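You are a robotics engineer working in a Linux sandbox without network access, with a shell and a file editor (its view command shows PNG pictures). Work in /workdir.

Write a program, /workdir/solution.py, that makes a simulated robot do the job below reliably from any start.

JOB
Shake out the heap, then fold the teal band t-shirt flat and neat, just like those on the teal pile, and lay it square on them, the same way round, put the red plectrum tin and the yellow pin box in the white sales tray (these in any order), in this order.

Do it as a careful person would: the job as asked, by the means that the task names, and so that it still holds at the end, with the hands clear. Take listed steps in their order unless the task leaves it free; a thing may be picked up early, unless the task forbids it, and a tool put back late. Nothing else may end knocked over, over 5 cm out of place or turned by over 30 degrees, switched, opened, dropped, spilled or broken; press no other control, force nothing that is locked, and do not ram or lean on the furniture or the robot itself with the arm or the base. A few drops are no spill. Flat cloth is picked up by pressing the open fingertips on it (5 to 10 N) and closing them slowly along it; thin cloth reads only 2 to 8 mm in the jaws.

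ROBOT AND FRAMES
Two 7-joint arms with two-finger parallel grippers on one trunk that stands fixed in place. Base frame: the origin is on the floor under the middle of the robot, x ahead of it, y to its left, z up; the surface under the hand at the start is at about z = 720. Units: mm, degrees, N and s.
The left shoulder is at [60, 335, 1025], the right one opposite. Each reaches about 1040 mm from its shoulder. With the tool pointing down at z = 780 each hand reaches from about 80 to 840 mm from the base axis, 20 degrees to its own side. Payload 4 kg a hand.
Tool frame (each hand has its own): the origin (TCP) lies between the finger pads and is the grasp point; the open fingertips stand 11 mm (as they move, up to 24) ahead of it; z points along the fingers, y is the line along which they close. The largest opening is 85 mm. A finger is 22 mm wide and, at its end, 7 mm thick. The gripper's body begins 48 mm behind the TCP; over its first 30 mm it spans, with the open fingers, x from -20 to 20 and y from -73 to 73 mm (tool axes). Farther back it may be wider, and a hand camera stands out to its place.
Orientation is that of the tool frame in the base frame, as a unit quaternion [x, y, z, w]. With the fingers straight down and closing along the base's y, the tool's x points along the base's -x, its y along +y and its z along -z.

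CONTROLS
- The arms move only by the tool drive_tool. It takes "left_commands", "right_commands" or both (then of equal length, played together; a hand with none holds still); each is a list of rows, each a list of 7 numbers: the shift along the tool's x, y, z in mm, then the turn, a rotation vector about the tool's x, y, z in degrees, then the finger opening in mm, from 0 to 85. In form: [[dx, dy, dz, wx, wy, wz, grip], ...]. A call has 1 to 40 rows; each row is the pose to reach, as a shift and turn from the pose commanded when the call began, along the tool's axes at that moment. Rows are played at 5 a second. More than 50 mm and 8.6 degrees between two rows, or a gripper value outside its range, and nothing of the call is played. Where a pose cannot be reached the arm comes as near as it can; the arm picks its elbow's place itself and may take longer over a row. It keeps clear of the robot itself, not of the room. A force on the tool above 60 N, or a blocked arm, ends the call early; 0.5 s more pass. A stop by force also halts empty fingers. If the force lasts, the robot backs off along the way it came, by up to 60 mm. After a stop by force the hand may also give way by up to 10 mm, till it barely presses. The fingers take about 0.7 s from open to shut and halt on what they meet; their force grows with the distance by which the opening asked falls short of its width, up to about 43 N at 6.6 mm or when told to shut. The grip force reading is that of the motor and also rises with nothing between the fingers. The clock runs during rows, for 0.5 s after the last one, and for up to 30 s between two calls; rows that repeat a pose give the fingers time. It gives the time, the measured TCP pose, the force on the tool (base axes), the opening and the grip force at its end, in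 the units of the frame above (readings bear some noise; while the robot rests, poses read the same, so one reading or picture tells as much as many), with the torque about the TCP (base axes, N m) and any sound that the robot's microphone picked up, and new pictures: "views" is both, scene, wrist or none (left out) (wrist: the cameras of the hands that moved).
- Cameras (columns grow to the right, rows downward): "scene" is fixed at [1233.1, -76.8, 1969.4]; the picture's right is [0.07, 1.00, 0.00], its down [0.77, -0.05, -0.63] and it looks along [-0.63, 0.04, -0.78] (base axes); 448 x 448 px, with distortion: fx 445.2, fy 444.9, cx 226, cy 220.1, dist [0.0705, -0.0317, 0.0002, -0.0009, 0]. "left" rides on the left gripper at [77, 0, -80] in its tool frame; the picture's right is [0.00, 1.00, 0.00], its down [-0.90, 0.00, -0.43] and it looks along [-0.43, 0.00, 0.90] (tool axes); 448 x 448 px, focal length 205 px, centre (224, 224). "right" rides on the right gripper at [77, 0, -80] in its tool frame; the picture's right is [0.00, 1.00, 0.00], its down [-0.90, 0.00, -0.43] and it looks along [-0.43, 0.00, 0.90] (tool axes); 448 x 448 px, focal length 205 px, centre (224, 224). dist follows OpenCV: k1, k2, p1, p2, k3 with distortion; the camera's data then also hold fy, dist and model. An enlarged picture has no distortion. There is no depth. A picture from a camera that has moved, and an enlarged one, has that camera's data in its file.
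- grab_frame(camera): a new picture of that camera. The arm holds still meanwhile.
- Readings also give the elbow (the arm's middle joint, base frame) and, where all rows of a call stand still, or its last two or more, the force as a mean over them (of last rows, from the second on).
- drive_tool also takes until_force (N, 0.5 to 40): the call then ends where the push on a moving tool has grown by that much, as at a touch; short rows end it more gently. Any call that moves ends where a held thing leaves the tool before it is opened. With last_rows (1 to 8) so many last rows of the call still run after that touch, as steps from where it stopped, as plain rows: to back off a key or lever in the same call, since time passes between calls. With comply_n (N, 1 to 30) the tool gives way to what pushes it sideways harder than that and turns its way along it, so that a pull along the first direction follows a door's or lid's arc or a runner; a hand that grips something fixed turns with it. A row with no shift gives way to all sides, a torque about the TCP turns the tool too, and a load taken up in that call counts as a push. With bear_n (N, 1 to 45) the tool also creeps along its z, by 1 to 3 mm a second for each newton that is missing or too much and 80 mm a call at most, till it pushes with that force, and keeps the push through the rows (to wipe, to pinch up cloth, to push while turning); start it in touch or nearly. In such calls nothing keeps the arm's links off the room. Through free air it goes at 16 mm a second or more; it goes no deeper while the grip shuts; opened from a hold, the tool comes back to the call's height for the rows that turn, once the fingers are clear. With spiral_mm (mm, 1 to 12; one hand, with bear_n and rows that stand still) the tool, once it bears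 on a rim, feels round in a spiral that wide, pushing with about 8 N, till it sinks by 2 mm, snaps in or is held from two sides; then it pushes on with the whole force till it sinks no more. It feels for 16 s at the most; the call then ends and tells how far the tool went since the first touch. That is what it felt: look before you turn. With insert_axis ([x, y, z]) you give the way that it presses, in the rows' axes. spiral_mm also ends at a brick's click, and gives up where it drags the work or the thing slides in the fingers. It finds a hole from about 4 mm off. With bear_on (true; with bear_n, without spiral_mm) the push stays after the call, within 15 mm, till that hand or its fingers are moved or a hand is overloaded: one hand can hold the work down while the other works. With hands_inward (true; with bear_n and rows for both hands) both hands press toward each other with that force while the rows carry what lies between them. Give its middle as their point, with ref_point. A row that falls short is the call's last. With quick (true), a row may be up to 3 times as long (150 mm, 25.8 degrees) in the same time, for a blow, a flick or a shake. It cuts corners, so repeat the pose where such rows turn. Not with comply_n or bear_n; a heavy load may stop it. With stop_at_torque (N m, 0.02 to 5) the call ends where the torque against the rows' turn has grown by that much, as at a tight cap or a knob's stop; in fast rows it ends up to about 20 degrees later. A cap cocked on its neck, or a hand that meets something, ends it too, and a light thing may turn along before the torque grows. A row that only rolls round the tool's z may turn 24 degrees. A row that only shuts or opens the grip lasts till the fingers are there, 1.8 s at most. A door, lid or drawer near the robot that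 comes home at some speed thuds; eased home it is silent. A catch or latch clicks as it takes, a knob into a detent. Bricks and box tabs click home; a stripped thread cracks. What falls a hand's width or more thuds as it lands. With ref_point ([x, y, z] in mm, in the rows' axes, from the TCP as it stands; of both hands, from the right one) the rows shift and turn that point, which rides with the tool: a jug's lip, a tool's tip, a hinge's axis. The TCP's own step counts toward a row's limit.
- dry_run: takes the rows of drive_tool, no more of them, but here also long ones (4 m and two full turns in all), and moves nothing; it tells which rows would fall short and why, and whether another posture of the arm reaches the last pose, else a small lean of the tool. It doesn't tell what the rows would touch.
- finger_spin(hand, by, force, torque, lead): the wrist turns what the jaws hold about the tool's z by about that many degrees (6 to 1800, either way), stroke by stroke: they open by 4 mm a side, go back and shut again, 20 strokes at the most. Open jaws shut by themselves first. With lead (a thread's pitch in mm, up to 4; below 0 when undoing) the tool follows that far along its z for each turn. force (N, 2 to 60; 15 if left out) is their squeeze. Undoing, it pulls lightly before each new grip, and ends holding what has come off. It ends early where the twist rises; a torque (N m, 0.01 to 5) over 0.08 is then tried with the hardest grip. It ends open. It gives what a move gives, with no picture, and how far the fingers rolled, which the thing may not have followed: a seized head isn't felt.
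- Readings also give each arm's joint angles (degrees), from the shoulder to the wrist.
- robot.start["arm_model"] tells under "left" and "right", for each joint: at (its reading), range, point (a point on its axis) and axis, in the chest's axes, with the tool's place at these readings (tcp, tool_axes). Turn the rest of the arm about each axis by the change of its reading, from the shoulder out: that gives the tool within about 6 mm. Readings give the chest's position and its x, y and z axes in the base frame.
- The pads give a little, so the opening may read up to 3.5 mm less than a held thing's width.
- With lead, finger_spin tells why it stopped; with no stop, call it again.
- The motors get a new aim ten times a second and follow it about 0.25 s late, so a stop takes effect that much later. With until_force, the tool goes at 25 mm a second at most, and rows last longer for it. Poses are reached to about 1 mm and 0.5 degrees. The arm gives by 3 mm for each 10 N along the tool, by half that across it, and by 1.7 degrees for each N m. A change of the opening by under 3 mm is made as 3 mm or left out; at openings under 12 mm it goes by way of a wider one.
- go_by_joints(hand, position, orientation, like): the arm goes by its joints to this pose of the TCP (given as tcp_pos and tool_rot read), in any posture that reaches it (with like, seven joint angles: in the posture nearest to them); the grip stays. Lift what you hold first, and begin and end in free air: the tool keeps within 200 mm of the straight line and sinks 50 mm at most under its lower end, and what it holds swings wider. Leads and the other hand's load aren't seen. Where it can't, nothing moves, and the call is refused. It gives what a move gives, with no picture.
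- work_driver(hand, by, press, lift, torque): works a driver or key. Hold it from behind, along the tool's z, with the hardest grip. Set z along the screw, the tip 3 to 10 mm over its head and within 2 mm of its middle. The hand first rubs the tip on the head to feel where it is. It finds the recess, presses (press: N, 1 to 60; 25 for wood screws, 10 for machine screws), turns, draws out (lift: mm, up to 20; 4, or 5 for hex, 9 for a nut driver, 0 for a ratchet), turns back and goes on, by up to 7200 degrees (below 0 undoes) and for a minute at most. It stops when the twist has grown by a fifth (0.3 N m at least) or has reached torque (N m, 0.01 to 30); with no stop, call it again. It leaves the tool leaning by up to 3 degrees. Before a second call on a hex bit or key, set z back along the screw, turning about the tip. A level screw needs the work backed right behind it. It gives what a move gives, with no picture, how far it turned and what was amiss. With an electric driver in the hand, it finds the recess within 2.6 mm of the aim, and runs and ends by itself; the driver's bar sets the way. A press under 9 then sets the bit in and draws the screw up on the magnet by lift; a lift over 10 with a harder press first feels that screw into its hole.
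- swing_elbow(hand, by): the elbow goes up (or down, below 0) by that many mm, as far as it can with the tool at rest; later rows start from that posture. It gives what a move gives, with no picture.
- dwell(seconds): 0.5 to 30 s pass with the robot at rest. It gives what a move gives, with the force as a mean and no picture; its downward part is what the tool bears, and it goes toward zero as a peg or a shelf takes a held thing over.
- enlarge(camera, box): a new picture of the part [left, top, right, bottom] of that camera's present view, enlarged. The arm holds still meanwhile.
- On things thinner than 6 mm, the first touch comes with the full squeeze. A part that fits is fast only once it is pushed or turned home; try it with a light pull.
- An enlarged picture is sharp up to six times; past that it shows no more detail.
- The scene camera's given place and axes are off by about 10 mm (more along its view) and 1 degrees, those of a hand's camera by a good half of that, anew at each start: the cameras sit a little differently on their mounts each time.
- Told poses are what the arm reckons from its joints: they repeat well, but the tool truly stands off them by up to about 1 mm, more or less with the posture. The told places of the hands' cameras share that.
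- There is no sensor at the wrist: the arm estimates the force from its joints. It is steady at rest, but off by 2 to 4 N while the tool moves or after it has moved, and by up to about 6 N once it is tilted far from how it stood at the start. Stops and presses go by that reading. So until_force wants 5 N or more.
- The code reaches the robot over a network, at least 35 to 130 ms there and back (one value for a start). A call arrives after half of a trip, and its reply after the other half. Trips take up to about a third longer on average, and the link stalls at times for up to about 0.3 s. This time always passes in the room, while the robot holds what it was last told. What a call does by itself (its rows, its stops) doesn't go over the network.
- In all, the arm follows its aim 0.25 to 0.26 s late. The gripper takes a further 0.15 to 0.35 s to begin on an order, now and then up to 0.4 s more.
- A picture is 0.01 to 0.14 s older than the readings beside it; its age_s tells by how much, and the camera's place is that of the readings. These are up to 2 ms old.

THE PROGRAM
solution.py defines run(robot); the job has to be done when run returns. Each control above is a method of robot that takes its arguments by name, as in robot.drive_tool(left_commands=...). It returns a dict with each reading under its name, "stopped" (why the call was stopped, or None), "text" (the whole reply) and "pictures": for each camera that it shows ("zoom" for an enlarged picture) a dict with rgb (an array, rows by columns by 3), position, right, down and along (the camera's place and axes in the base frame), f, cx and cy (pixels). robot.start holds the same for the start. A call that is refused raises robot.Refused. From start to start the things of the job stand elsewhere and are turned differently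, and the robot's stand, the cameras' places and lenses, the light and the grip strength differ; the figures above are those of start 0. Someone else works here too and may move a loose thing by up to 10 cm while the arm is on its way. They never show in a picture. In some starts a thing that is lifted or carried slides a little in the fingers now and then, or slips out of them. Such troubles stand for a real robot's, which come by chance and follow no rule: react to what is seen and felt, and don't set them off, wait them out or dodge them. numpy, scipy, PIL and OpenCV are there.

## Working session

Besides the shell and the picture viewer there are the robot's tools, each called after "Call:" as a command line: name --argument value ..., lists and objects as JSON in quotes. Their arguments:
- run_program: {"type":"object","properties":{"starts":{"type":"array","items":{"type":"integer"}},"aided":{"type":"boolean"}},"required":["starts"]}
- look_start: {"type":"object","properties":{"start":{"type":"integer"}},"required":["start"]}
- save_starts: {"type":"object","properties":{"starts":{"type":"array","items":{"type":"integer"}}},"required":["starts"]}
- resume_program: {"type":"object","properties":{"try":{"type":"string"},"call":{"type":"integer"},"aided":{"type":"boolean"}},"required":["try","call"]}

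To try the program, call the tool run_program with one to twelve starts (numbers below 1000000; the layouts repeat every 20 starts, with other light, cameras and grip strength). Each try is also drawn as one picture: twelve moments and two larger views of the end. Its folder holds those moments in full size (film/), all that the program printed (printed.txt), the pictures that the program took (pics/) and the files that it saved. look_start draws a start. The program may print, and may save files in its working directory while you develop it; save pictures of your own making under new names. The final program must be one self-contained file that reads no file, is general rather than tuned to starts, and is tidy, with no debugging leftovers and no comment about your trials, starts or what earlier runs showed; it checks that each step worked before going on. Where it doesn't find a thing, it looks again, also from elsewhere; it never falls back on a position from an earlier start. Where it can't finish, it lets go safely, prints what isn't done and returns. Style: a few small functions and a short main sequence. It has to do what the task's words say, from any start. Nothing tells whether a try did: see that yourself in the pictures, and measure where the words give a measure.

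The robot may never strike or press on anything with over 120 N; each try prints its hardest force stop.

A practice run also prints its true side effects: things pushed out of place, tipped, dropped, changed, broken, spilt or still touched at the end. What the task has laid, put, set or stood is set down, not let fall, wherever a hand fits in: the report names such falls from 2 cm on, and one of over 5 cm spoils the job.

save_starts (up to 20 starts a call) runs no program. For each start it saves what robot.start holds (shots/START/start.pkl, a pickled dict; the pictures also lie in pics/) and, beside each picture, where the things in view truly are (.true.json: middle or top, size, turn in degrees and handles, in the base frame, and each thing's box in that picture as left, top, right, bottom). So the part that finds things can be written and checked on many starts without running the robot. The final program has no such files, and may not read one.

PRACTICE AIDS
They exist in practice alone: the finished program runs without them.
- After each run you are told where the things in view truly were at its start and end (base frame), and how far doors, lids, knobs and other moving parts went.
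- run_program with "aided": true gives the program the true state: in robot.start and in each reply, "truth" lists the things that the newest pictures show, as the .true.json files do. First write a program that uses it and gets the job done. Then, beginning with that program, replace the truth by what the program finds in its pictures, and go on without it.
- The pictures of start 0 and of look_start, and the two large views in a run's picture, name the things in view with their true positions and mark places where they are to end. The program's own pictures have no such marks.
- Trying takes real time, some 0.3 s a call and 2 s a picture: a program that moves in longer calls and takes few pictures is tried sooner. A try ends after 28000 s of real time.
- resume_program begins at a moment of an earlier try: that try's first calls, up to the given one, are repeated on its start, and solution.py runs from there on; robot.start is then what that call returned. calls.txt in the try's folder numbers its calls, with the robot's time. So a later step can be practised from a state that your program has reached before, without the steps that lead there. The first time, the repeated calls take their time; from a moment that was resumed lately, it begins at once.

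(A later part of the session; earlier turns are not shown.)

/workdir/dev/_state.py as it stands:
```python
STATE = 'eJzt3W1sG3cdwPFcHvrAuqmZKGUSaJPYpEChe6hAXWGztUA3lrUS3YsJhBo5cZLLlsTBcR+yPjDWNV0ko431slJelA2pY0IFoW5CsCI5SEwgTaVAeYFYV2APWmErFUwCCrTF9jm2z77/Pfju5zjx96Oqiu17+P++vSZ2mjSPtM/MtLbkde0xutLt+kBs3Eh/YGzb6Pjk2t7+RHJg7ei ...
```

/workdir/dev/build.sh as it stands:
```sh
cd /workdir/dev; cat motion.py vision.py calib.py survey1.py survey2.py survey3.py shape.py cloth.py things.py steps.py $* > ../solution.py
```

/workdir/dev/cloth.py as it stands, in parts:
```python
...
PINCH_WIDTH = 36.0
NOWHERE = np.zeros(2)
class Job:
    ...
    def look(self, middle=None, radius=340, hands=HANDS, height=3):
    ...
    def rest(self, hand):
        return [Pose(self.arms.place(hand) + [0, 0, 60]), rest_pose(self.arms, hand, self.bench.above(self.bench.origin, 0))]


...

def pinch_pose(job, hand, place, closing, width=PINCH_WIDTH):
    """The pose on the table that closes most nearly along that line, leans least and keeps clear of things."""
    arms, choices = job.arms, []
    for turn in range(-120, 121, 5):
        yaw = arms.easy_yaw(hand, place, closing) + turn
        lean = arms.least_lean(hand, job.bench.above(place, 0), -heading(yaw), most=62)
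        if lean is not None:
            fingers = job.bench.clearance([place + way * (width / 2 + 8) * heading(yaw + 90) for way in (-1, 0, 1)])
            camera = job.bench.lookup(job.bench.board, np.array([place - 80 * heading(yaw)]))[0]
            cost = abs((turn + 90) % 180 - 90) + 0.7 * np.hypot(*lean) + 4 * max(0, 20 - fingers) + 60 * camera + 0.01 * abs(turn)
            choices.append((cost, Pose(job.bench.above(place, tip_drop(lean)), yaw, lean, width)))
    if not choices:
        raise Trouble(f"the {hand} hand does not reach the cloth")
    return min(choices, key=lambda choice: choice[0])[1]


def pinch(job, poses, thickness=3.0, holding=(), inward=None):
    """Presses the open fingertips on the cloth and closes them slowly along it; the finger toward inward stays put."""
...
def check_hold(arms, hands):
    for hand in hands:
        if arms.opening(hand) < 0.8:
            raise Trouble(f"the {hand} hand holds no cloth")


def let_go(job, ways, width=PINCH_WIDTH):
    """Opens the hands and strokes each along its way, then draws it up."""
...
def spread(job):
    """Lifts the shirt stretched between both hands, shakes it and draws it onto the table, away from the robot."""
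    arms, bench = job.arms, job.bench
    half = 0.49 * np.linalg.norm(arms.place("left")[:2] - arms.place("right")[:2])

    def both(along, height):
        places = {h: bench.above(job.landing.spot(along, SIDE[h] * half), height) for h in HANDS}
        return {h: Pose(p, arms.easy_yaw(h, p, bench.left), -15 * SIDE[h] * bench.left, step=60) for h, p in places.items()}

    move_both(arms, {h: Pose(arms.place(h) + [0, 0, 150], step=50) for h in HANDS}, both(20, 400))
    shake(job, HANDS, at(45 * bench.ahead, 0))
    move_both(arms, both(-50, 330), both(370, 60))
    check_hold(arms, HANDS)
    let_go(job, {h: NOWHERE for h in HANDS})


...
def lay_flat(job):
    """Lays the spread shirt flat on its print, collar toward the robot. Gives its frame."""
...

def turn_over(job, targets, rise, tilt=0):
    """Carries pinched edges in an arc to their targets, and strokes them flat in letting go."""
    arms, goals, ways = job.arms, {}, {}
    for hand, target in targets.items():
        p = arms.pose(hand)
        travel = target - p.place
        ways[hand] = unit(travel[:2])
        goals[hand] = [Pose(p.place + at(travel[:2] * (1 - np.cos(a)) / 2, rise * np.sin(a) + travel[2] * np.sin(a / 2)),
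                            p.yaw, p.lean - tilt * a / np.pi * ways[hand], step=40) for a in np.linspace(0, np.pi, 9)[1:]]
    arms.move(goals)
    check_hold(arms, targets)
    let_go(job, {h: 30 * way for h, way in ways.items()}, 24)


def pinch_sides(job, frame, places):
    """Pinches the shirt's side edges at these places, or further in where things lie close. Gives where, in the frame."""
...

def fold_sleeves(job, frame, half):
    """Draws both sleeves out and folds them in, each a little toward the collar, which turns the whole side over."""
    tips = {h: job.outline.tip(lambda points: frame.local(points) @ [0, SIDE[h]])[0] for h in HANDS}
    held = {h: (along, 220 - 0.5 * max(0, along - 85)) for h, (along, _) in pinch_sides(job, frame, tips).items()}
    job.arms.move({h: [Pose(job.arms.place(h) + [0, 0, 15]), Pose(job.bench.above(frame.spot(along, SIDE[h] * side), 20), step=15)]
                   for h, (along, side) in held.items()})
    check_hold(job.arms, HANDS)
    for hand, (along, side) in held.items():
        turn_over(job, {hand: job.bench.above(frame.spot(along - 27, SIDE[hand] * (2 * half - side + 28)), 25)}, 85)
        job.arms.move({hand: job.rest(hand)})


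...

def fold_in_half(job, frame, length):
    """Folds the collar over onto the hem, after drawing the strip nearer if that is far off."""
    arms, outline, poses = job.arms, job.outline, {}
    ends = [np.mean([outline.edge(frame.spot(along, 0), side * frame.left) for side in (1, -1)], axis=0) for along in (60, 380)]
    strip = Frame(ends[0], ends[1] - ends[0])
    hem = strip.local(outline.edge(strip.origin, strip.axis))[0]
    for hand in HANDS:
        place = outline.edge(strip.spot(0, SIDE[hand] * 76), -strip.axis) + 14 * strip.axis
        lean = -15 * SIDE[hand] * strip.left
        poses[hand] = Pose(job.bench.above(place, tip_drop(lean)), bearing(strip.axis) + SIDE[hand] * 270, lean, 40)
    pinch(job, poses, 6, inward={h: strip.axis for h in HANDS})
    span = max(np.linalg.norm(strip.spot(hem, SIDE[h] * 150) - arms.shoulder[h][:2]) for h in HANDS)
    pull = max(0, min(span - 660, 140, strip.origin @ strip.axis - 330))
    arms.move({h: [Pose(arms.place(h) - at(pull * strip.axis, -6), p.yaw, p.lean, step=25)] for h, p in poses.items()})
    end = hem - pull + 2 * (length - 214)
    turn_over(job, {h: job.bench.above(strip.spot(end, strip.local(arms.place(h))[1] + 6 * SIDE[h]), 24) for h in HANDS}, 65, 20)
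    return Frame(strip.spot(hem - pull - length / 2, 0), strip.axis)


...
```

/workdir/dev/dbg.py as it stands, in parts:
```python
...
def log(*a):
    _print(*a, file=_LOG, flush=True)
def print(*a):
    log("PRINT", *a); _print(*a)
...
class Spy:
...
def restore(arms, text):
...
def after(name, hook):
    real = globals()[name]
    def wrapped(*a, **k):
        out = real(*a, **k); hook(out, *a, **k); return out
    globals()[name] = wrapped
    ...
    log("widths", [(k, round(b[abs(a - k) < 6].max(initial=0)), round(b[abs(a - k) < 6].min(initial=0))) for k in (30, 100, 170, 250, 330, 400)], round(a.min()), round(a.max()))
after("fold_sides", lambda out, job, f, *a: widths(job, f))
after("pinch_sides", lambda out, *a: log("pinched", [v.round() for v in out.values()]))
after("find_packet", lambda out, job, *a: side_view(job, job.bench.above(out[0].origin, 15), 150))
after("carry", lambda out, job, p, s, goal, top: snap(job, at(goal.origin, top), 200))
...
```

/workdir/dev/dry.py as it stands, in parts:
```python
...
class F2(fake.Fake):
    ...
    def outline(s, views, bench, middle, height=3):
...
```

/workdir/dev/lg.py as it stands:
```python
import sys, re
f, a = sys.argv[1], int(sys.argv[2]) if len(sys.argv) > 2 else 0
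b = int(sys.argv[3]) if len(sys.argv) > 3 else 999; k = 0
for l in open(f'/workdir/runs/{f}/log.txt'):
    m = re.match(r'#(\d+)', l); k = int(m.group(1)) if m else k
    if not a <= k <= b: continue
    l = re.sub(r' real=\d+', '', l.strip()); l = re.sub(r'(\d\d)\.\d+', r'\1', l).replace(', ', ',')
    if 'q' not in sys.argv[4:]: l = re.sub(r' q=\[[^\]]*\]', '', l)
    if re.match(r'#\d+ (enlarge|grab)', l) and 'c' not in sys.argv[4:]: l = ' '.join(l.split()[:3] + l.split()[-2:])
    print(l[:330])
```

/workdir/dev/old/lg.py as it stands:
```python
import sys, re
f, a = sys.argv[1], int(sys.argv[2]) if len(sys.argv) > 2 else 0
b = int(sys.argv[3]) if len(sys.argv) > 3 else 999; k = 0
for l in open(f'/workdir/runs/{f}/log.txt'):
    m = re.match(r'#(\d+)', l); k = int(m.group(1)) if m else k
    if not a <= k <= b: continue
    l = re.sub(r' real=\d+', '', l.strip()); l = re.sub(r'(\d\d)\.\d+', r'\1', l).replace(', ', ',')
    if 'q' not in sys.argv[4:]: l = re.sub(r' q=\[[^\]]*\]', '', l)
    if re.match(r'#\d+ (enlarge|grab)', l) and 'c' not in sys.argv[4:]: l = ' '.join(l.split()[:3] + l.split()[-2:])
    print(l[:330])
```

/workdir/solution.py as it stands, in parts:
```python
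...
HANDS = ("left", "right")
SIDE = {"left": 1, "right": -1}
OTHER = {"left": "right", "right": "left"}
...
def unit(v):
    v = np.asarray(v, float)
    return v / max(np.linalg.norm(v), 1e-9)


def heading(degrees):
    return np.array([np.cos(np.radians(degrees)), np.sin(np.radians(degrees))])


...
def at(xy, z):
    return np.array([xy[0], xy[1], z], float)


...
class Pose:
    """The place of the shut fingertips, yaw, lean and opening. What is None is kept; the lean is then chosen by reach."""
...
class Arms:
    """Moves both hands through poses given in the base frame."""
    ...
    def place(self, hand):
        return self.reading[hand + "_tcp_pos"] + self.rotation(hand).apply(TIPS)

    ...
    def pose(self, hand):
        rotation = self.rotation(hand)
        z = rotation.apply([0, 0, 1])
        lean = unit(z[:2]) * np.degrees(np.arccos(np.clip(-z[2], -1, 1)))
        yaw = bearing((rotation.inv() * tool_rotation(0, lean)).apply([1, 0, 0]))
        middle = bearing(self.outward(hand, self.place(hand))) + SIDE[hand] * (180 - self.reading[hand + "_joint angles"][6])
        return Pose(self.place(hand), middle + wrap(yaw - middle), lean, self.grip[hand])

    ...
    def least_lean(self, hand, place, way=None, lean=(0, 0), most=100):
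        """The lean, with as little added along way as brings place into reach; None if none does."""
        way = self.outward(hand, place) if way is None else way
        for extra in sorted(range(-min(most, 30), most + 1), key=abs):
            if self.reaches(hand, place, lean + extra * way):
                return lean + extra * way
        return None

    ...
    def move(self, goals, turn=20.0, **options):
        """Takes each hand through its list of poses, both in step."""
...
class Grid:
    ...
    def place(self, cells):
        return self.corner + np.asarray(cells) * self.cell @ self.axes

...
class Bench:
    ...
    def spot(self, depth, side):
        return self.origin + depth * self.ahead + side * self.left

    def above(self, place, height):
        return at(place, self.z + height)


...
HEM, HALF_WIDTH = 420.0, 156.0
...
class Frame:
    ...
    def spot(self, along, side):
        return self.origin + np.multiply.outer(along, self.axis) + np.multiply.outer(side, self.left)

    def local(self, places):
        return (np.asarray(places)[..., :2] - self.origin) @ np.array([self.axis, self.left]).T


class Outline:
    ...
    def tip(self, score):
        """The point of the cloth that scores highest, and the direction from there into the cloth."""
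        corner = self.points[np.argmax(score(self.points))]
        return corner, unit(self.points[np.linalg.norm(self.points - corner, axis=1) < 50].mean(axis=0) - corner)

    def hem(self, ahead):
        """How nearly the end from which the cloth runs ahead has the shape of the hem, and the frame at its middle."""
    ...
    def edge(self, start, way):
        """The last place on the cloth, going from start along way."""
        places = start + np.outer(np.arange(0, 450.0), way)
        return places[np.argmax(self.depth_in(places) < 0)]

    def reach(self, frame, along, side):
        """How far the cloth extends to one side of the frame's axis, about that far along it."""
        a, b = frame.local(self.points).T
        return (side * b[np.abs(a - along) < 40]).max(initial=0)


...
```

View /workdir/v/b.png

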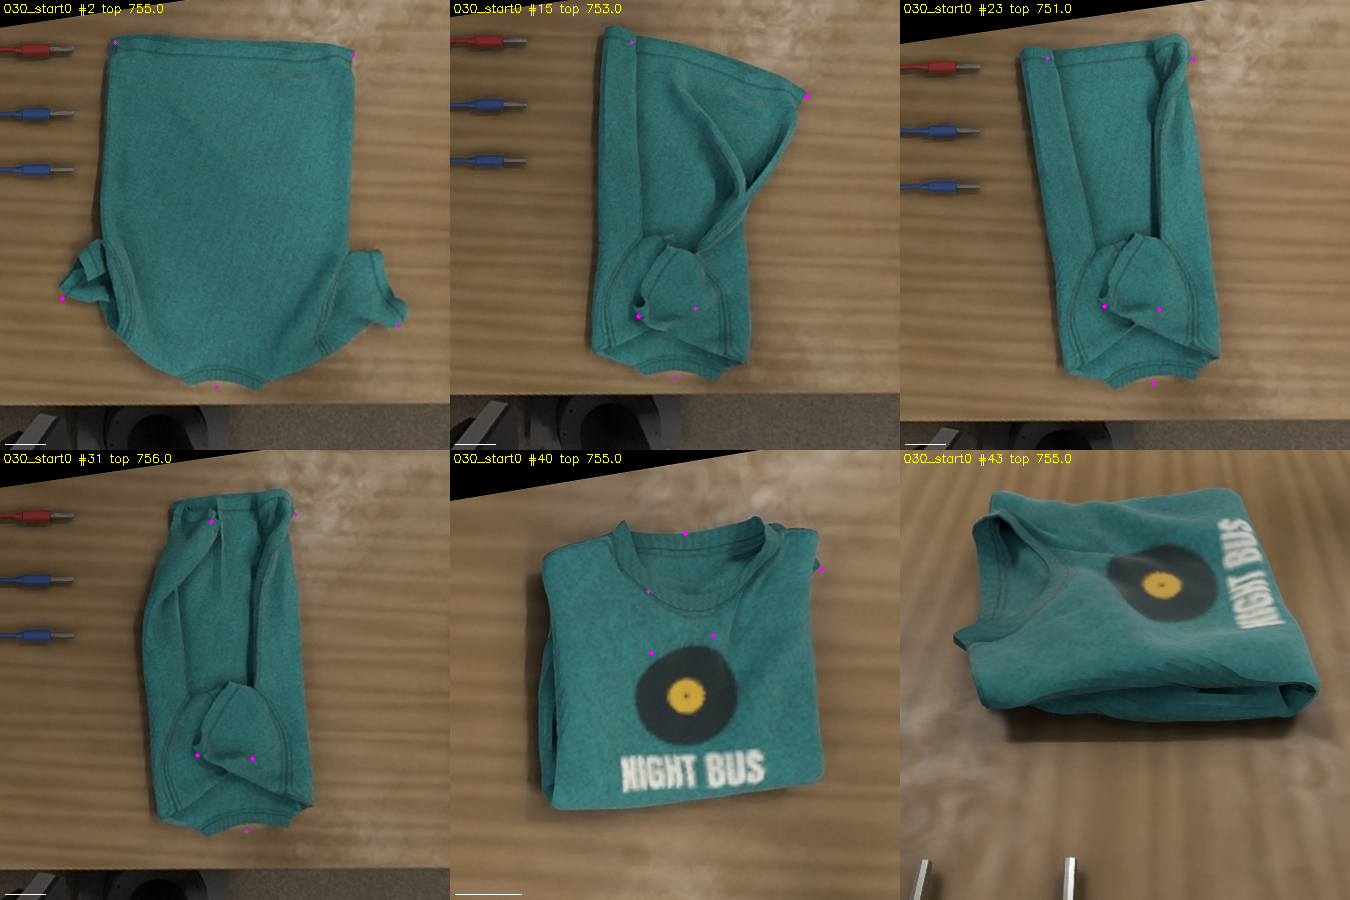

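View /workdir/start0/pics/000_scene.png

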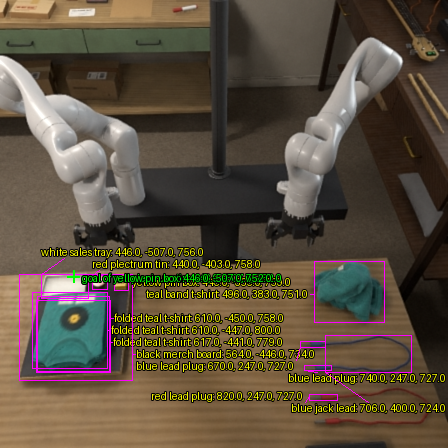

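```bash
cd /workdir && cp dev/cloth.py dev/old/cloth_030.py && python - <<'E'
import re
s=open('dev/cloth.py').read()
s=s.replace('''def pinch_pose(job, hand, place, closing, width=PINCH_WIDTH):
    """The pose on the table that closes most nearly along that line, leans least and keeps clear of things."""''','''def pinch_pose(job, hand, place, closing, width=PINCH_WIDTH, slant=0):
    """The pose on the table that closes most nearly along that line, leans least beyond slant and keeps clear of things."""''')
s=s.replace('''        lean = arms.least_lean(hand, job.bench.above(place, 0), -heading(yaw), most=62)
''','''        lean = arms.least_lean(hand, job.bench.above(place, 0), -heading(yaw), -slant * heading(yaw), 62 - slant)
''')
a=s.index('def turn_over'); b=s.index('def fold_in_half')
s=s[:a]+'''def turn_over(job, targets, rises, tilts):
    """Carries pinched edges in arcs to their targets, and strokes them flat in letting go."""
    arms, goals, ways = job.arms, {}, {}
    for hand, target in targets.items():
        p = arms.pose(hand)
        travel = target - p.place
        ways[hand] = unit(travel[:2])
        goals[hand] = [Pose(p.place + at(travel[:2] * (1 - np.cos(a)) / 2, rises[hand] * np.sin(a) + travel[2] * np.sin(a / 2)),
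                            p.yaw, p.lean - tilts[hand] * a / np.pi * ways[hand], step=40) for a in np.linspace(0, np.pi, 9)[1:]]
    arms.move(goals)
    check_hold(arms, targets)
    let_go(job, {h: 30 * way for h, way in ways.items()}, 24)


def fold_side(job, frame, far, half):
    """Folds one side in: that side's hand takes it near the hem, and the other reaches across, low down, to the sleeve."""
    arms, bench, near, side = job.arms, job.bench, OTHER[far], SIDE[far]
    outward = side * frame.left
    along = max(a for a in range(280, 391, 5) if np.linalg.norm(frame.spot(a, side * 30) - arms.shoulder[far][:2]) < 950)
    corner, inward = job.outline.tip(lambda points: frame.local(points) @ [0, side])
    poses = {far: pinch_pose(job, far, job.outline.edge(frame.spot(along, 0), outward) - 14 * outward, outward),
             near: pinch_pose(job, near, corner + 18 * inward, frame.axis, slant=50)}
    arms.move({h: [Pose(p.place + at(-back * outward, 150), p.yaw, p.lean, p.grip)] for (h, p), back in zip(poses.items(), (0, 200))})
    pinch(job, poses, 6, inward={far: -outward, near: NOWHERE})
    held = {h: frame.local(arms.place(h)) * [1, side] for h in HANDS}
    log("held", held)
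    widths = {far: HALF_WIDTH - 18, near: 220 - 0.5 * max(0, held[near][0] - 85)}
    targets = {h: bench.above(frame.spot(held[h][0], side * (2 * half - widths[h] + slack)), 22) for h, slack in ((far, 5), (near, 20))}
    turn_over(job, targets, {far: 35, near: 85}, {far: 0, near: 0})
    arms.move({near: [Pose(arms.place(near) + at(-120 * outward, 100), None, arms.pose(near).lean)], far: [Pose(arms.place(far) + [0, 0, 100])]})


def fold_sides(job, frame, half):
    for far in HANDS:
        fold_side(job, frame, far, half)
        job.look(height=10)
        widths(job, frame)


'''+s[b:]
s=s.replace('''for h in HANDS}, 65, 20)''','''for h in HANDS},
              dict.fromkeys(HANDS, 65), dict.fromkeys(HANDS, 20))''')
s=s.replace("    widths = {far: HALF_WIDTH - 18, near","    reach = {far: HALF_WIDTH - 18, near").replace("2 * half - widths[h]","2 * half - reach[h]")
open('dev/cloth.py','w').write(s)
d=open('dev/dbg.py').read()
d=d.replace('after("fold_sides", lambda out, job, f, *a: widths(job, f))\n','').replace('after("pinch_sides", lambda out, *a: log("pinched", [v.round() for v in out.values()]))\n','')
open('dev/dbg.py','w').write(d)
E
cat > dev/e3.py <<'E'
def run(robot):
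    robot = Spy(robot); job = restore(Arms(robot), STATE)
    try:
        frame = lay_flat(job); fold_sides(job, frame, job.pile.size[1] / 2)
    except Trouble as t: print("GAVE UP", t)
E
sh dev/build.sh dbg.py _state.py e3.py; python -c "import ast;ast.parse(open('solution.py').read())"; cat dev/dry.py dev/fake.py
```

```text
"""Runs the sequence on the kinematic stand-in with made-up outlines."""
import sys, os, pickle, numpy as np, cv2, traceback
sys.path[:0] = ['/workdir/dev', '/workdir']; os.chdir('/workdir/tmp')
import fake, solution as S
from scipy.spatial.transform import Rotation
def load(run, k):
    p, t = pickle.load(open(f'/workdir/runs/{run}/pic{k:03d}.pkl', 'rb'))
    v = S.View(p, p['hand'], Rotation.from_quat(p['tool'])); v.all = p['all']; return v
real = dict(S.__dict__); J0 = S.Job.__init__
def callers(): return [f.name for f in traceback.extract_stack()]
class F2(fake.Fake):
    def drive_tool(s, **kw):
        r = fake.Fake.drive_tool(s, **kw); c = callers(); r['stopped'] = None
        for h in S.HANDS:
            r[h + '_ft_force'] = [0, 0, 8]
            if kw.get(h + '_commands') and s.held and 'fill_tray' in c: s.st[h + '_opening'] = r[h + '_opening'] = max(r[h + '_opening'], s.held - 1)
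        if 'feel_top' in c and 'until_force' in kw: r['stopped'] = 'touch'
        if 'push_board' in c and kw.get('until_force') == 6: r['stopped'] = 'touch'
        return r
for n in [int(a) for a in sys.argv[1:]] or [0, 1, 2, 3, 5, 7, 9, 13, 15, 16, 18, 19]:
    R = F2(n); R.held = 0; V = {k: load(f'006_start{n}', k) for k in (7, 9, 17, 18, 19, 20)}
    th = V[7].all + V[9].all; R.st['truth'] = th
    T = lambda m: max((t for t in th if t['name'] == m), key=lambda t: t['centre'][2])
    fr = lambda t, d=90: S.Frame(t['centre'][:2], S.heading(t['yaw'] + d))
    heap = np.array(T('teal band t-shirt')['centre'][:2]); state = dict(k=0, moved=np.zeros(2), put={})
    def survey(arms, eyes, start):
        S.mount_errors = lambda *a: eyes.mount; S.shared_marks = lambda *a: ()
        ne, to = S.near_edge, S.things_on_table
        S.near_edge = lambda v, h, p, t: ne([V[17], V[19]], h, p, t); S.things_on_table = lambda v, *a: to([V[k] for k in (17, 18, 19, 20)], *a)
        try: return real['survey'](arms, eyes, start)
        finally: S.near_edge, S.things_on_table = ne, to
    S.survey = survey
    S.feel_top = lambda a, h, p, g: (real['feel_top'](a, h, p, g), 720. if g < 750 else 808.)[1]
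    P = fr(T('folded teal t-shirt'))
    S.teal_top = lambda *a: (S.Frame(P.spot(-7, 0) + state['moved'], P.axis), np.array([207., 176.]))
    S.board_under = lambda *a: (fr(T('black merch board')), np.array([320., 268.]))
    def push(job, shift): real['push_board'](job, shift); state['moved'] = state['moved'] + shift
    S.push_board = push
    S.spot_thing = lambda name, *a: state['put'].get(name) or fr(T(name), 0 if name == S.TRAY else 90)
    def take(job, name, *a): R.held = S.SIZES[name][1]; real['take_thing'](job, name, *a)
    def lay(job, name, tray, end, *a): real['lay_in_tray'](job, name, tray, end, *a); R.held = 0; state['put'][name] = S.Frame(tray.spot(end * 28, 0), tray.axis); print('   ', name, tray.spot(end * 28, 0).round())
    S.take_thing, S.lay_in_tray = take, lay
    jobs = []
    def init(s, *a): jobs.append(s); J0(s, *a)
    S.Job.__init__ = init
    def outline(s, views, bench, middle, height=3):
        job = jobs[-1]; s.grid = S.Grid(middle, 480, bench.ahead); F = job.work; c = callers()
        circle = lambda c, r: np.array([c + r * S.heading(a) for a in range(0, 360, 20)])
        rect = lambda a0, a1, w, F=F: F.spot(np.array([a0, a1, a1, a0]), np.array([w, w, -w, -w]))
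        s.print_shows = False
        if 'take_heap' in c: poly = circle(heap, 90)
        elif 'string_out' in c: poly = circle(middle, 100)
        elif 'lay_flat' in c:
            state['k'] += 1; poly = F.spot(*S.SHIRT.T) if state['k'] > 1 else job.landing.spot(*(S.SHIRT * [-.85, 1] + [370, 0]).T)
        elif 'find_packet' in c: poly = rect(-105, 105, 90, S.Frame(middle, F.axis)); s.print_shows = True
        elif 'fold_sides' in c: state['k'] += 1; poly = rect(-10, 420, 92)
        else: poly = F.spot(*S.SHIRT.T)
        m = np.zeros(s.grid.points.shape[:2], 'u1'); cv2.fillPoly(m, [s.grid.cells(poly)[:, ::-1].round().astype('i4')], 1)
        s.mask = m > 0; s.points = s.grid.points[s.mask]
        s.inside = 2 * (S.ndimage.distance_transform_edt(s.mask) - S.ndimage.distance_transform_edt(~s.mask))
    S.Outline.__init__ = outline
    def loud(s, *a): Exception.__init__(s, *a); print('   TROUBLE', *a, '/'.join(callers()[1:-1]))
    S.Trouble.__init__ = loud
    try:
        S.run(R); j = jobs[-1]; print(n, 'done t', round(R.t), 'work', j.work.origin.round(), 'depth', j.bench.depth(j.work.origin).round(), 'landing', j.landing.origin.round(), 'shift', S.board_shift(j).round())
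    except Exception as e: print(n, traceback.format_exc(limit=-3))
"""Kinematic stand-in for the robot: checks row limits only."""
import pickle, json, numpy as np
from scipy.spatial.transform import Rotation as R
class Fake:
    class Refused(Exception): pass
    def __init__(s, n):
        s.start = pickle.load(open(f'/workdir/shots/{n}/start.pkl', 'rb'))
        th = []
        for c in ['scene', 'left', 'right']: th += json.load(open(f'/workdir/shots/{n}/pics/000_{c}.true.json'))['things']
        s.start['truth'] = th; s.st = dict(s.start); s.st['text'] = ''; s.t = 0
    def drive_tool(s, views=None, quick=False, **kw):
        for h in ('left', 'right'):
            rows = kw.get(h + '_commands')
            if not rows: continue
            assert len(rows) <= 40
            p0 = np.array(s.st[h + '_tcp_pos']); r0 = R.from_quat(s.st[h + '_tool_rot']); pp, rp = np.zeros(3), R.identity(); q7 = s.st[h + '_joint angles'][6]
            sh = np.array([60, 335 if h == 'left' else -335]); az = lambda p: np.degrees(np.arctan2(p[1] - sh[1], p[0] - sh[0]))
            for row in rows:
                p, r = np.array(row[:3]), R.from_rotvec(row[3:6], degrees=True)
                k = 3 if quick else 1
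                assert np.linalg.norm(p - pp) <= 50 * k and np.degrees((rp.inv() * r).magnitude()) <= 8.6 * k, (h, np.linalg.norm(p - pp), np.degrees((rp.inv() * r).magnitude()))
                q7 += (1 if h == 'left' else -1) * ((rp.inv() * r).as_rotvec(degrees=True)[2] + az(p0 + r0.apply(p)) - az(p0 + r0.apply(pp)))
                pp, rp = p, r
            s.st[h + '_tcp_pos'] = (p0 + r0.apply(pp)).round(1).tolist(); s.st[h + '_tool_rot'] = (r0 * rp).as_quat().tolist(); s.st[h + '_opening'] = max(rows[-1][6], 3.0)
            s.st[h + '_joint angles'] = [0] * 6 + [q7]; n = len(rows)
        s.t += 0.2 * n + 0.6; s.st['time_s'] = round(s.t, 1)
        return dict(s.st, pictures={})
    def pic(s, h):
        r = R.from_quat(s.st[h + '_tool_rot']); p = dict(s.start['pictures'][h])
        if h != 'scene':
            p.update(position=np.array(s.st[h + '_tcp_pos']) + r.apply([77, 0, -80]), right=r.apply([0, 1, 0]), down=r.apply([-.9026, 0, -.4305]), along=r.apply([-.4305, 0, .9026]))
        return p
    def grab_frame(s, camera): return dict(s.st, pictures={camera: s.pic(camera) if camera != 'scene' else s.start['pictures']['scene']})
    def enlarge(s, camera, box): return dict(s.st, pictures={'zoom': s.pic(camera) if camera != 'scene' else s.start['pictures']['scene']})
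    def dwell(s, seconds): return dict(s.st, pictures={})
```

Call:
resume_program --try "runs/027_start0" --call 63 --aided true

```text
start 0: the program ran to its end; ended at 160 s after 24 calls; force stops 0; side effects: none; picture: runs/031_start0/film.png
truly, at the start (base frame, mm): teal band t-shirt middle [496.0, 383.0, 751.0], its own corners (two of the hem, then the upper outer ends) [[521.0, 320.0, 722.0], [497.0, 374.0, 721.0], [577.0, 446.0, 721.0], [444.0, 307.0, 721.0]], the middle of its top edge [472.0, 482.0, 722.0], 20% lying open; red plectrum tin middle [440.0, -403.0, 758.0], turned -90.0 degrees; tray top [446.0, -507.0, 752.0], turned -90.0 degrees; yellow pin box middle [443.0, -335.0, 759.0], turned -90.0 degrees; folded teal t-shirt middle [610.0, -447.0, 800.0], turned -90.0 degrees; folded teal t-shirt middle [617.0, -441.0, 779.0], turned -89.0 degrees; folded teal t-shirt middle [610.0, -450.0, 758.0], turned -92.0 degrees; black merch board middle [564.0, -446.0, 734.0], turned -90.0 degrees; white sales tray middle [446.0, -507.0, 756.0], turned -90.0 degrees; blue lead plug middle [670.0, 247.0, 727.0], turned -178.0 degrees; blue lead plug middle [740.0, 247.0, 727.0], turned -1.0 degrees; blue jack lead middle [706.0, 400.0, 724.0]; red lead plug middle [820.0, 247.0, 727.0], turned -1.0 degrees
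truly, at the end (base frame, mm): teal band t-shirt middle [606.0, 24.0, 731.0], its own corners (two of the hem, then the upper outer ends) [[826.0, 3.0, 735.0], [812.0, -26.0, 753.0], [506.0, 36.0, 761.0], [510.0, 45.0, 732.0]], the middle of its top edge [401.0, 34.0, 722.0], 36% lying open; red plectrum tin middle [440.0, -403.0, 758.0], turned -90.0 degrees; tray top [446.0, -507.0, 752.0], turned -90.0 degrees; yellow pin box middle [443.0, -335.0, 759.0], turned -90.0 degrees; blue lead plug middle [670.0, 247.0, 727.0], turned -178.0 degrees
```

```bash
cd /workdir; python dev/show.py 031_start0 3 450 0; python dev/lg.py 031_start0 0 100 | cut -c1-220
```

```text
#1 t=116 n=2 l [535,147,1142] F[-0.6,-0.5,-0.1] o=85 r [532,-139,1142] F[-1.6,0.6,-0.4] o=85 @lay_flat/look
#2 enlarge left 755 @lay_flat/look
#3 enlarge right 755 @lay_flat/look
likeness 0.9 [ 1. -0.]
likeness 1.01 [-1.  0.]
flat True [409.  18.] -2.3 print False
#4 t=118 n=5 l [798,141,894] F[0.8,0.7,-1.8] o=36 r [520,-20,893] F[0.3,1.3,0.6] o=36 @fold_sides/fold_side
#5 t=119 n=3 l [798,142,748] F[-1.4,-0.6,-3.0] o=36 r [529,179,748] F[-0.4,0.6,0.0] o=36 @fold_sides/fold_side/pinch
#6 t=121 n=3 l [797,141,745] F[-0.3,0.6,2.0] o=36 r [530,182,745] F[-0.2,-0.3,5.8] o=36 @fold_sides/fold_side/pinch
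#7 t=122 n=3 l [797,141,744] F[1.3,1.1,6.0] o=36 r [531,182,745] F[-0.5,-0.8,8.5] o=36 @fold_sides/fold_side/pinch
#8 t=129 n=9 l [796,127,746] F[-1.6,3.2,9.5] o=3.6 r [531,184,745] F[2.1,-1.5,9.5] o=4.4 @fold_sides/fold_side/pinch
held {'left': array([387,124]),'right': array([115,189])}
#9 t=132 n=8 l [789,45,755] F[-0.5,-0.3,0.3] o=3.6 r [522,-14,751] F[0.0,1.9,2.9] o=4.4 @fold_sides/fold_side/turn_over
#10 t=135 n=8 l [786,15,830] F[-0.7,0.3,-1.4] o=23 r [520,-44,825] F[-0.3,1.3,-0.6] o=24 @fold_sides/fold_side/turn_over/let_go
#11 t=136 n=2 l [786,18,929] F[-0.2,0.1,-0.3] o=23 r [516,-164,926] F[0.8,0.6,0.1] o=24 @fold_sides/fold_side
#12 t=140 n=8 l [536,145,1140] F[-0.2,0.2,-0.5] o=84 r [533,-139,1141] F[0.1,-0.2,0.1] o=85 @fold_sides/look
#13 enlarge left 752 @fold_sides/look
#14 enlarge right 752 @fold_sides/look
widths [(30,40,-138),(100,46,-233),(170,54,-201),(250,64,-154),(330,68,-154),(400,72,-148)] -11 420
#15 t=142 n=5 l [509,15,894] F[0.7,-0.7,-0.9] o=36 r [787,-131,895] F[-0.8,-1.6,0.2] o=36 @fold_sides/fold_side
#16 t=144 n=3 l [500,-180,749] F[-0.9,-0.3,-1.6] o=36 r [789,-131,751] F[-0.8,-0.8,0.4] o=35 @fold_sides/fold_side/pinch
#17 t=145 n=3 l [500,-185,743] F[-0.8,1.7,6.5] o=36 r [787,-131,746] F[1.0,-1.1,4.4] o=36 @fold_sides/fold_side/pinch
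#18 t=149 n=9 l [501,-186,744] F[1.2,0.7,8.0] o=4.4 r [788,-117,747] F[0.1,-3.5,8.7] o=4.0 @fold_sides/fold_side/pinch
held {'left': array([100,219]),'right': array([388,120 ])}
#19 t=152 n=12 l [509,50,753] F[-0.7,-1.6,2.0] o=4.0 r [787,-38,756] F[-1.2,-1.7,-0.4] o=3.6 @fold_sides/fold_side/turn_over
#20 t=155 n=8 l [509,79,827] F[0.6,-1.0,-1.9] o=24 r [786,-8.7,830] F[-0.1,-1.5,-0.8] o=23 @fold_sides/fold_side/turn_over/let_go
#21 t=156 n=2 l [514,200,927] F[-0.2,-0.7,-1.0] o=24 r [786,-11,931] F[-0.3,-1.2,-0.1] o=23 @fold_sides/fold_side
#22 t=159 n=8 l [537,145,1140] F[0.0,0.8,-0.4] o=85 r [533,-140,1140] F[0.2,-0.8,0.5] o=85 @fold_sides/look
#23 enlarge left 764 @fold_sides/look
#24 enlarge right 764 @fold_sides/look
widths [(30,72,-21),(100,80,-26),(170,74,-38),(250,74,-54),(330,70,-62),(400,68,-66)] -10 422
```

View /workdir/v/b.png

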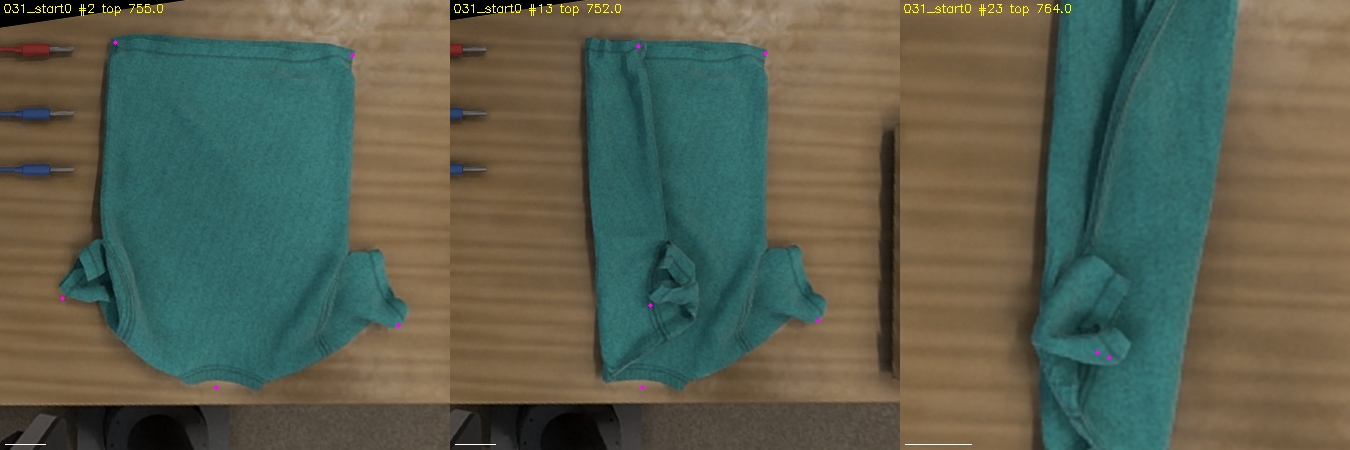

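View /workdir/runs/031_start0/film.png

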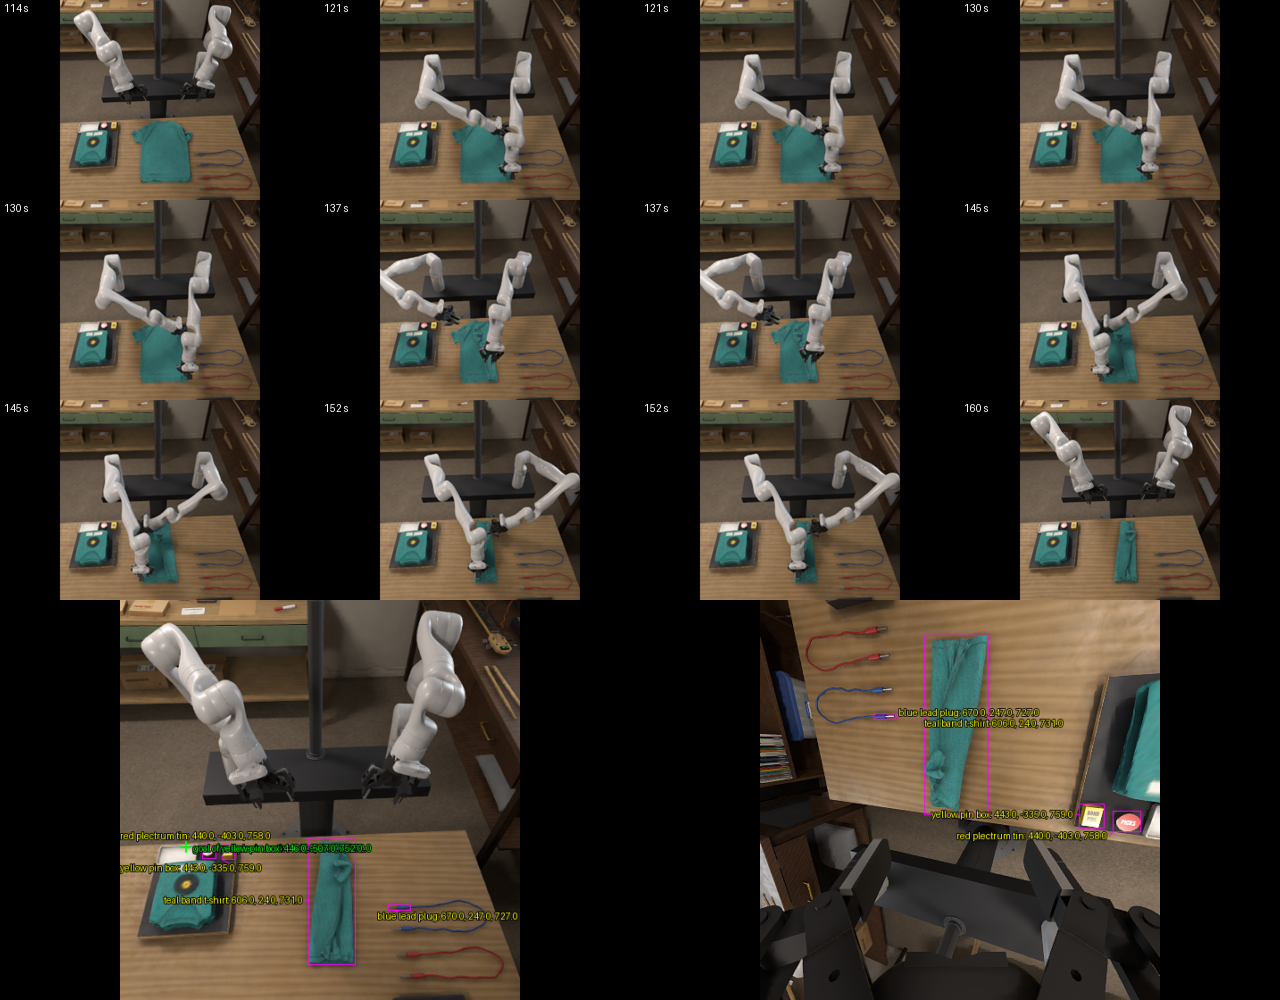

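```bash
cd /workdir && ls runs/031_start0/film; python - <<'E'
import cv2,glob,numpy as np
fs=sorted(glob.glob('runs/031_start0/film/*.png'))
ims=[cv2.imread(f) for f in fs]
print([(f.split('/')[-1],i.shape) for f,i in zip(fs,ims)])
sel=[i for f,i in zip(fs,ims) if i.shape[0]==ims[0].shape[0]]
s=ims[0].shape[0]/448
c=[cv2.resize(i[int(220*s):int(420*s),int(130*s):int(330*s)],(400,400),interpolation=cv2.INTER_CUBIC) for i in sel[:12]]
cv2.imwrite('v/a.png',np.vstack([np.hstack([c[k] for k in r]) for r in ((3,4,5,6),(8,9,10,11))]))
E
```

```text
00_114s.png
01_121s.png
02_121s.png
03_130s.png
04_130s.png
05_137s.png
06_137s.png
07_145s.png
08_145s.png
09_152s.png
10_152s.png
11_160s.png
[('00_114s.png', (400, 640, 3)), ('01_121s.png', (400, 640, 3)), ('02_121s.png', (400, 640, 3)), ('03_130s.png', (400, 640, 3)), ('04_130s.png', (400, 640, 3)), ('05_137s.png', (400, 640, 3)), ('06_137s.png', (400, 640, 3)), ('07_145s.png', (400, 640, 3)), ('08_145s.png', (400, 640, 3)), ('09_152s.png', (400, 640, 3)), ('10_152s.png', (400, 640, 3)), ('11_160s.png', (400, 640, 3))]
```

View /workdir/v/a.png

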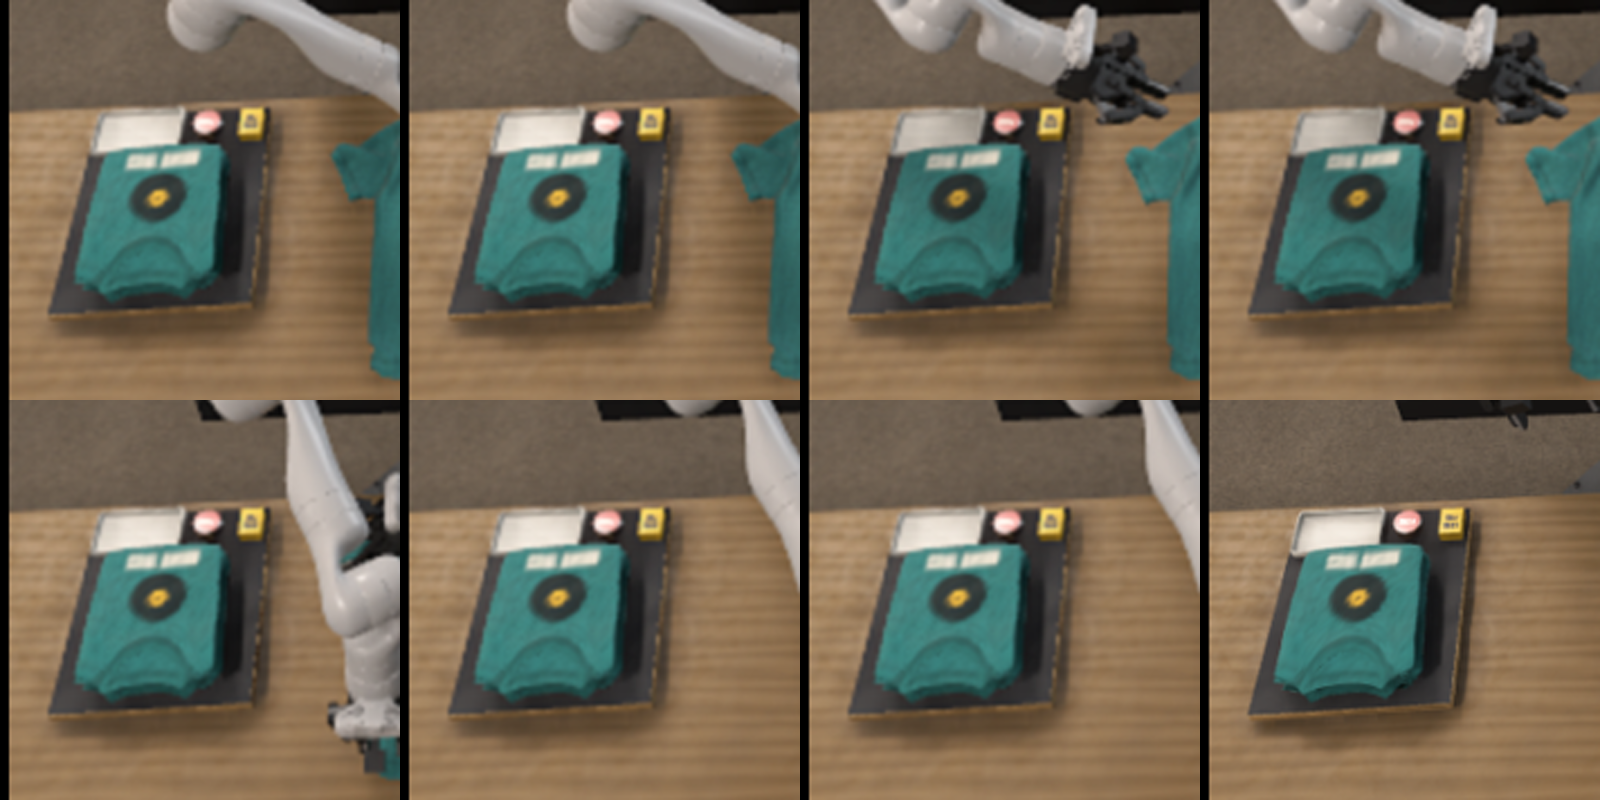

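```bash
cd /workdir && cat > dev/film.py <<'E'
import cv2,glob,sys,numpy as np
run=sys.argv[1]; x,y,w=[int(a) for a in sys.argv[2:5]]; ks=[int(a) for a in sys.argv[5:]]
fs=sorted(glob.glob(f'/workdir/runs/{run}/film/*.png'))
c=[cv2.putText(cv2.resize(cv2.imread(fs[k])[y:y+w,x:x+w],(400,400),interpolation=cv2.INTER_CUBIC),fs[k].split('/')[-1],(3,12),0,.4,(0,255,255)) for k in ks]
while len(c)>3 and len(c)%3: c.append(c[0]*0)
cv2.imwrite('/workdir/v/a.png',np.vstack([np.hstack(c[i:i+3]) for i in range(0,len(c),3)]))
E
python dev/film.py 031_start0 250 200 180 3 5 7 9 10 11
```

```text
(no output)
```

View /workdir/v/a.png

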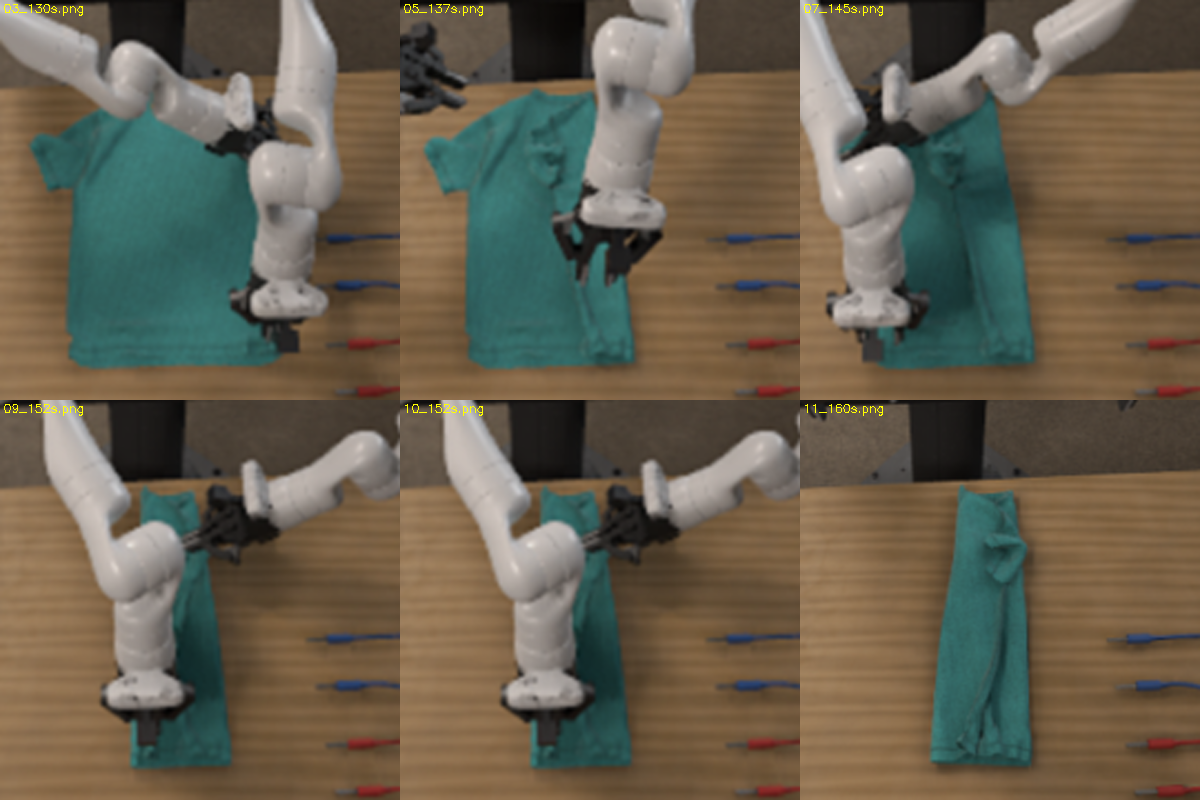

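```bash
cd /workdir && cp dev/cloth.py dev/old/cloth_031.py && cp dev/old/cloth_030.py dev/cloth.py && python - <<'E'
s=open('dev/cloth.py').read()
a=s.index('def fold_sleeves'); b=s.index('def fold_in_half')
s=s[:a]+'''def fold_corners(job, frame, half):
    """Folds both sides in at the hem."""
    arms, places = job.arms, {}
    for hand in HANDS:
        along = max(a for a in range(280, 391, 5) if np.linalg.norm(frame.spot(a, SIDE[hand] * 50) - arms.shoulder[hand][:2]) < 950)
        places[hand] = job.outline.edge(frame.spot(along, 0), SIDE[hand] * frame.left)
    for hand, (along, side) in pinch_sides(job, frame, places).items():
        log("corner", along, side)
        turn_over(job, {hand: job.bench.above(frame.spot(along - 5, SIDE[hand] * (2 * half - side + 5)), 20)}, 35)
        arms.move({hand: job.rest(hand)})


def fold_sleeves(job, frame, half):
    """Draws both sleeves out and folds them in."""
    tips = {h: job.outline.tip(lambda points: frame.local(points) @ [0, SIDE[h]])[0] for h in HANDS}
    held = pinch_sides(job, frame, tips)
    log("held", held)
    held = {h: (along, 220 - 0.5 * max(0, along - 85)) for h, (along, _) in held.items()}
    job.arms.move({h: [Pose(job.arms.place(h) + [0, 0, 15]), Pose(job.bench.above(frame.spot(along, SIDE[h] * side), 20), step=15)]
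                   for h, (along, side) in held.items()})
    check_hold(job.arms, HANDS)
    for hand, (along, side) in held.items():
        turn_over(job, {hand: job.bench.above(frame.spot(along - 20, SIDE[hand] * (2 * half - side + 28)), 25)}, 85)
        job.arms.move({hand: job.rest(hand)})


def fold_sides(job, frame, half):
    for step in (fold_corners, fold_sleeves):
        step(job, frame, half)
        job.look(height=10)
        widths(job, frame)


'''+s[b:]
open('dev/cloth.py','w').write(s)
E
sh dev/build.sh dbg.py _state.py e3.py; python -c "import ast;ast.parse(open('solution.py').read())"; sed -i 's/half = 280 if t\[.lies_open.\] > 0.42 else 170/half = 280 if "find" not in l else 170/' dev/show.py
```

```text
(no output)
```

Call:
resume_program --try "runs/027_start0" --call 63 --aided true

```text
start 0: the program ran to its end; ended at 165 s after 28 calls; force stops 0; side effects: none; picture: runs/032_start0/film.png
truly, at the start (base frame, mm): teal band t-shirt middle [496.0, 383.0, 751.0], its own corners (two of the hem, then the upper outer ends) [[521.0, 320.0, 722.0], [497.0, 374.0, 721.0], [577.0, 446.0, 721.0], [444.0, 307.0, 721.0]], the middle of its top edge [472.0, 482.0, 722.0], 20% lying open; red plectrum tin middle [440.0, -403.0, 758.0], turned -90.0 degrees; tray top [446.0, -507.0, 752.0], turned -90.0 degrees; yellow pin box middle [443.0, -335.0, 759.0], turned -90.0 degrees; folded teal t-shirt middle [610.0, -447.0, 800.0], turned -90.0 degrees; folded teal t-shirt middle [617.0, -441.0, 779.0], turned -89.0 degrees; folded teal t-shirt middle [610.0, -450.0, 758.0], turned -92.0 degrees; black merch board middle [564.0, -446.0, 734.0], turned -90.0 degrees; white sales tray middle [446.0, -507.0, 756.0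], turned -90.0 degrees; blue lead plug middle [670.0, 247.0, 727.0], turned -178.0 degrees; blue lead plug middle [740.0, 247.0, 727.0], turned -1.0 degrees; blue jack lead middle [706.0, 400.0, 724.0]; red lead plug middle [820.0, 247.0, 727.0], turned -1.0 degrees
truly, at the end (base frame, mm): teal band t-shirt middle [606.0, 10.0, 728.0], its own corners (two of the hem, then the upper outer ends) [[807.0, 14.0, 738.0], [791.0, -5.0, 751.0], [510.0, 32.0, 750.0], [504.0, -12.0, 733.0]], the middle of its top edge [408.0, 18.0, 722.0], 54% lying open; red plectrum tin middle [440.0, -403.0, 758.0], turned -90.0 degrees; tray top [446.0, -507.0, 752.0], turned -90.0 degrees; yellow pin box middle [443.0, -335.0, 759.0], turned -90.0 degrees; blue lead plug middle [670.0, 247.0, 727.0], turned -178.0 degrees
```

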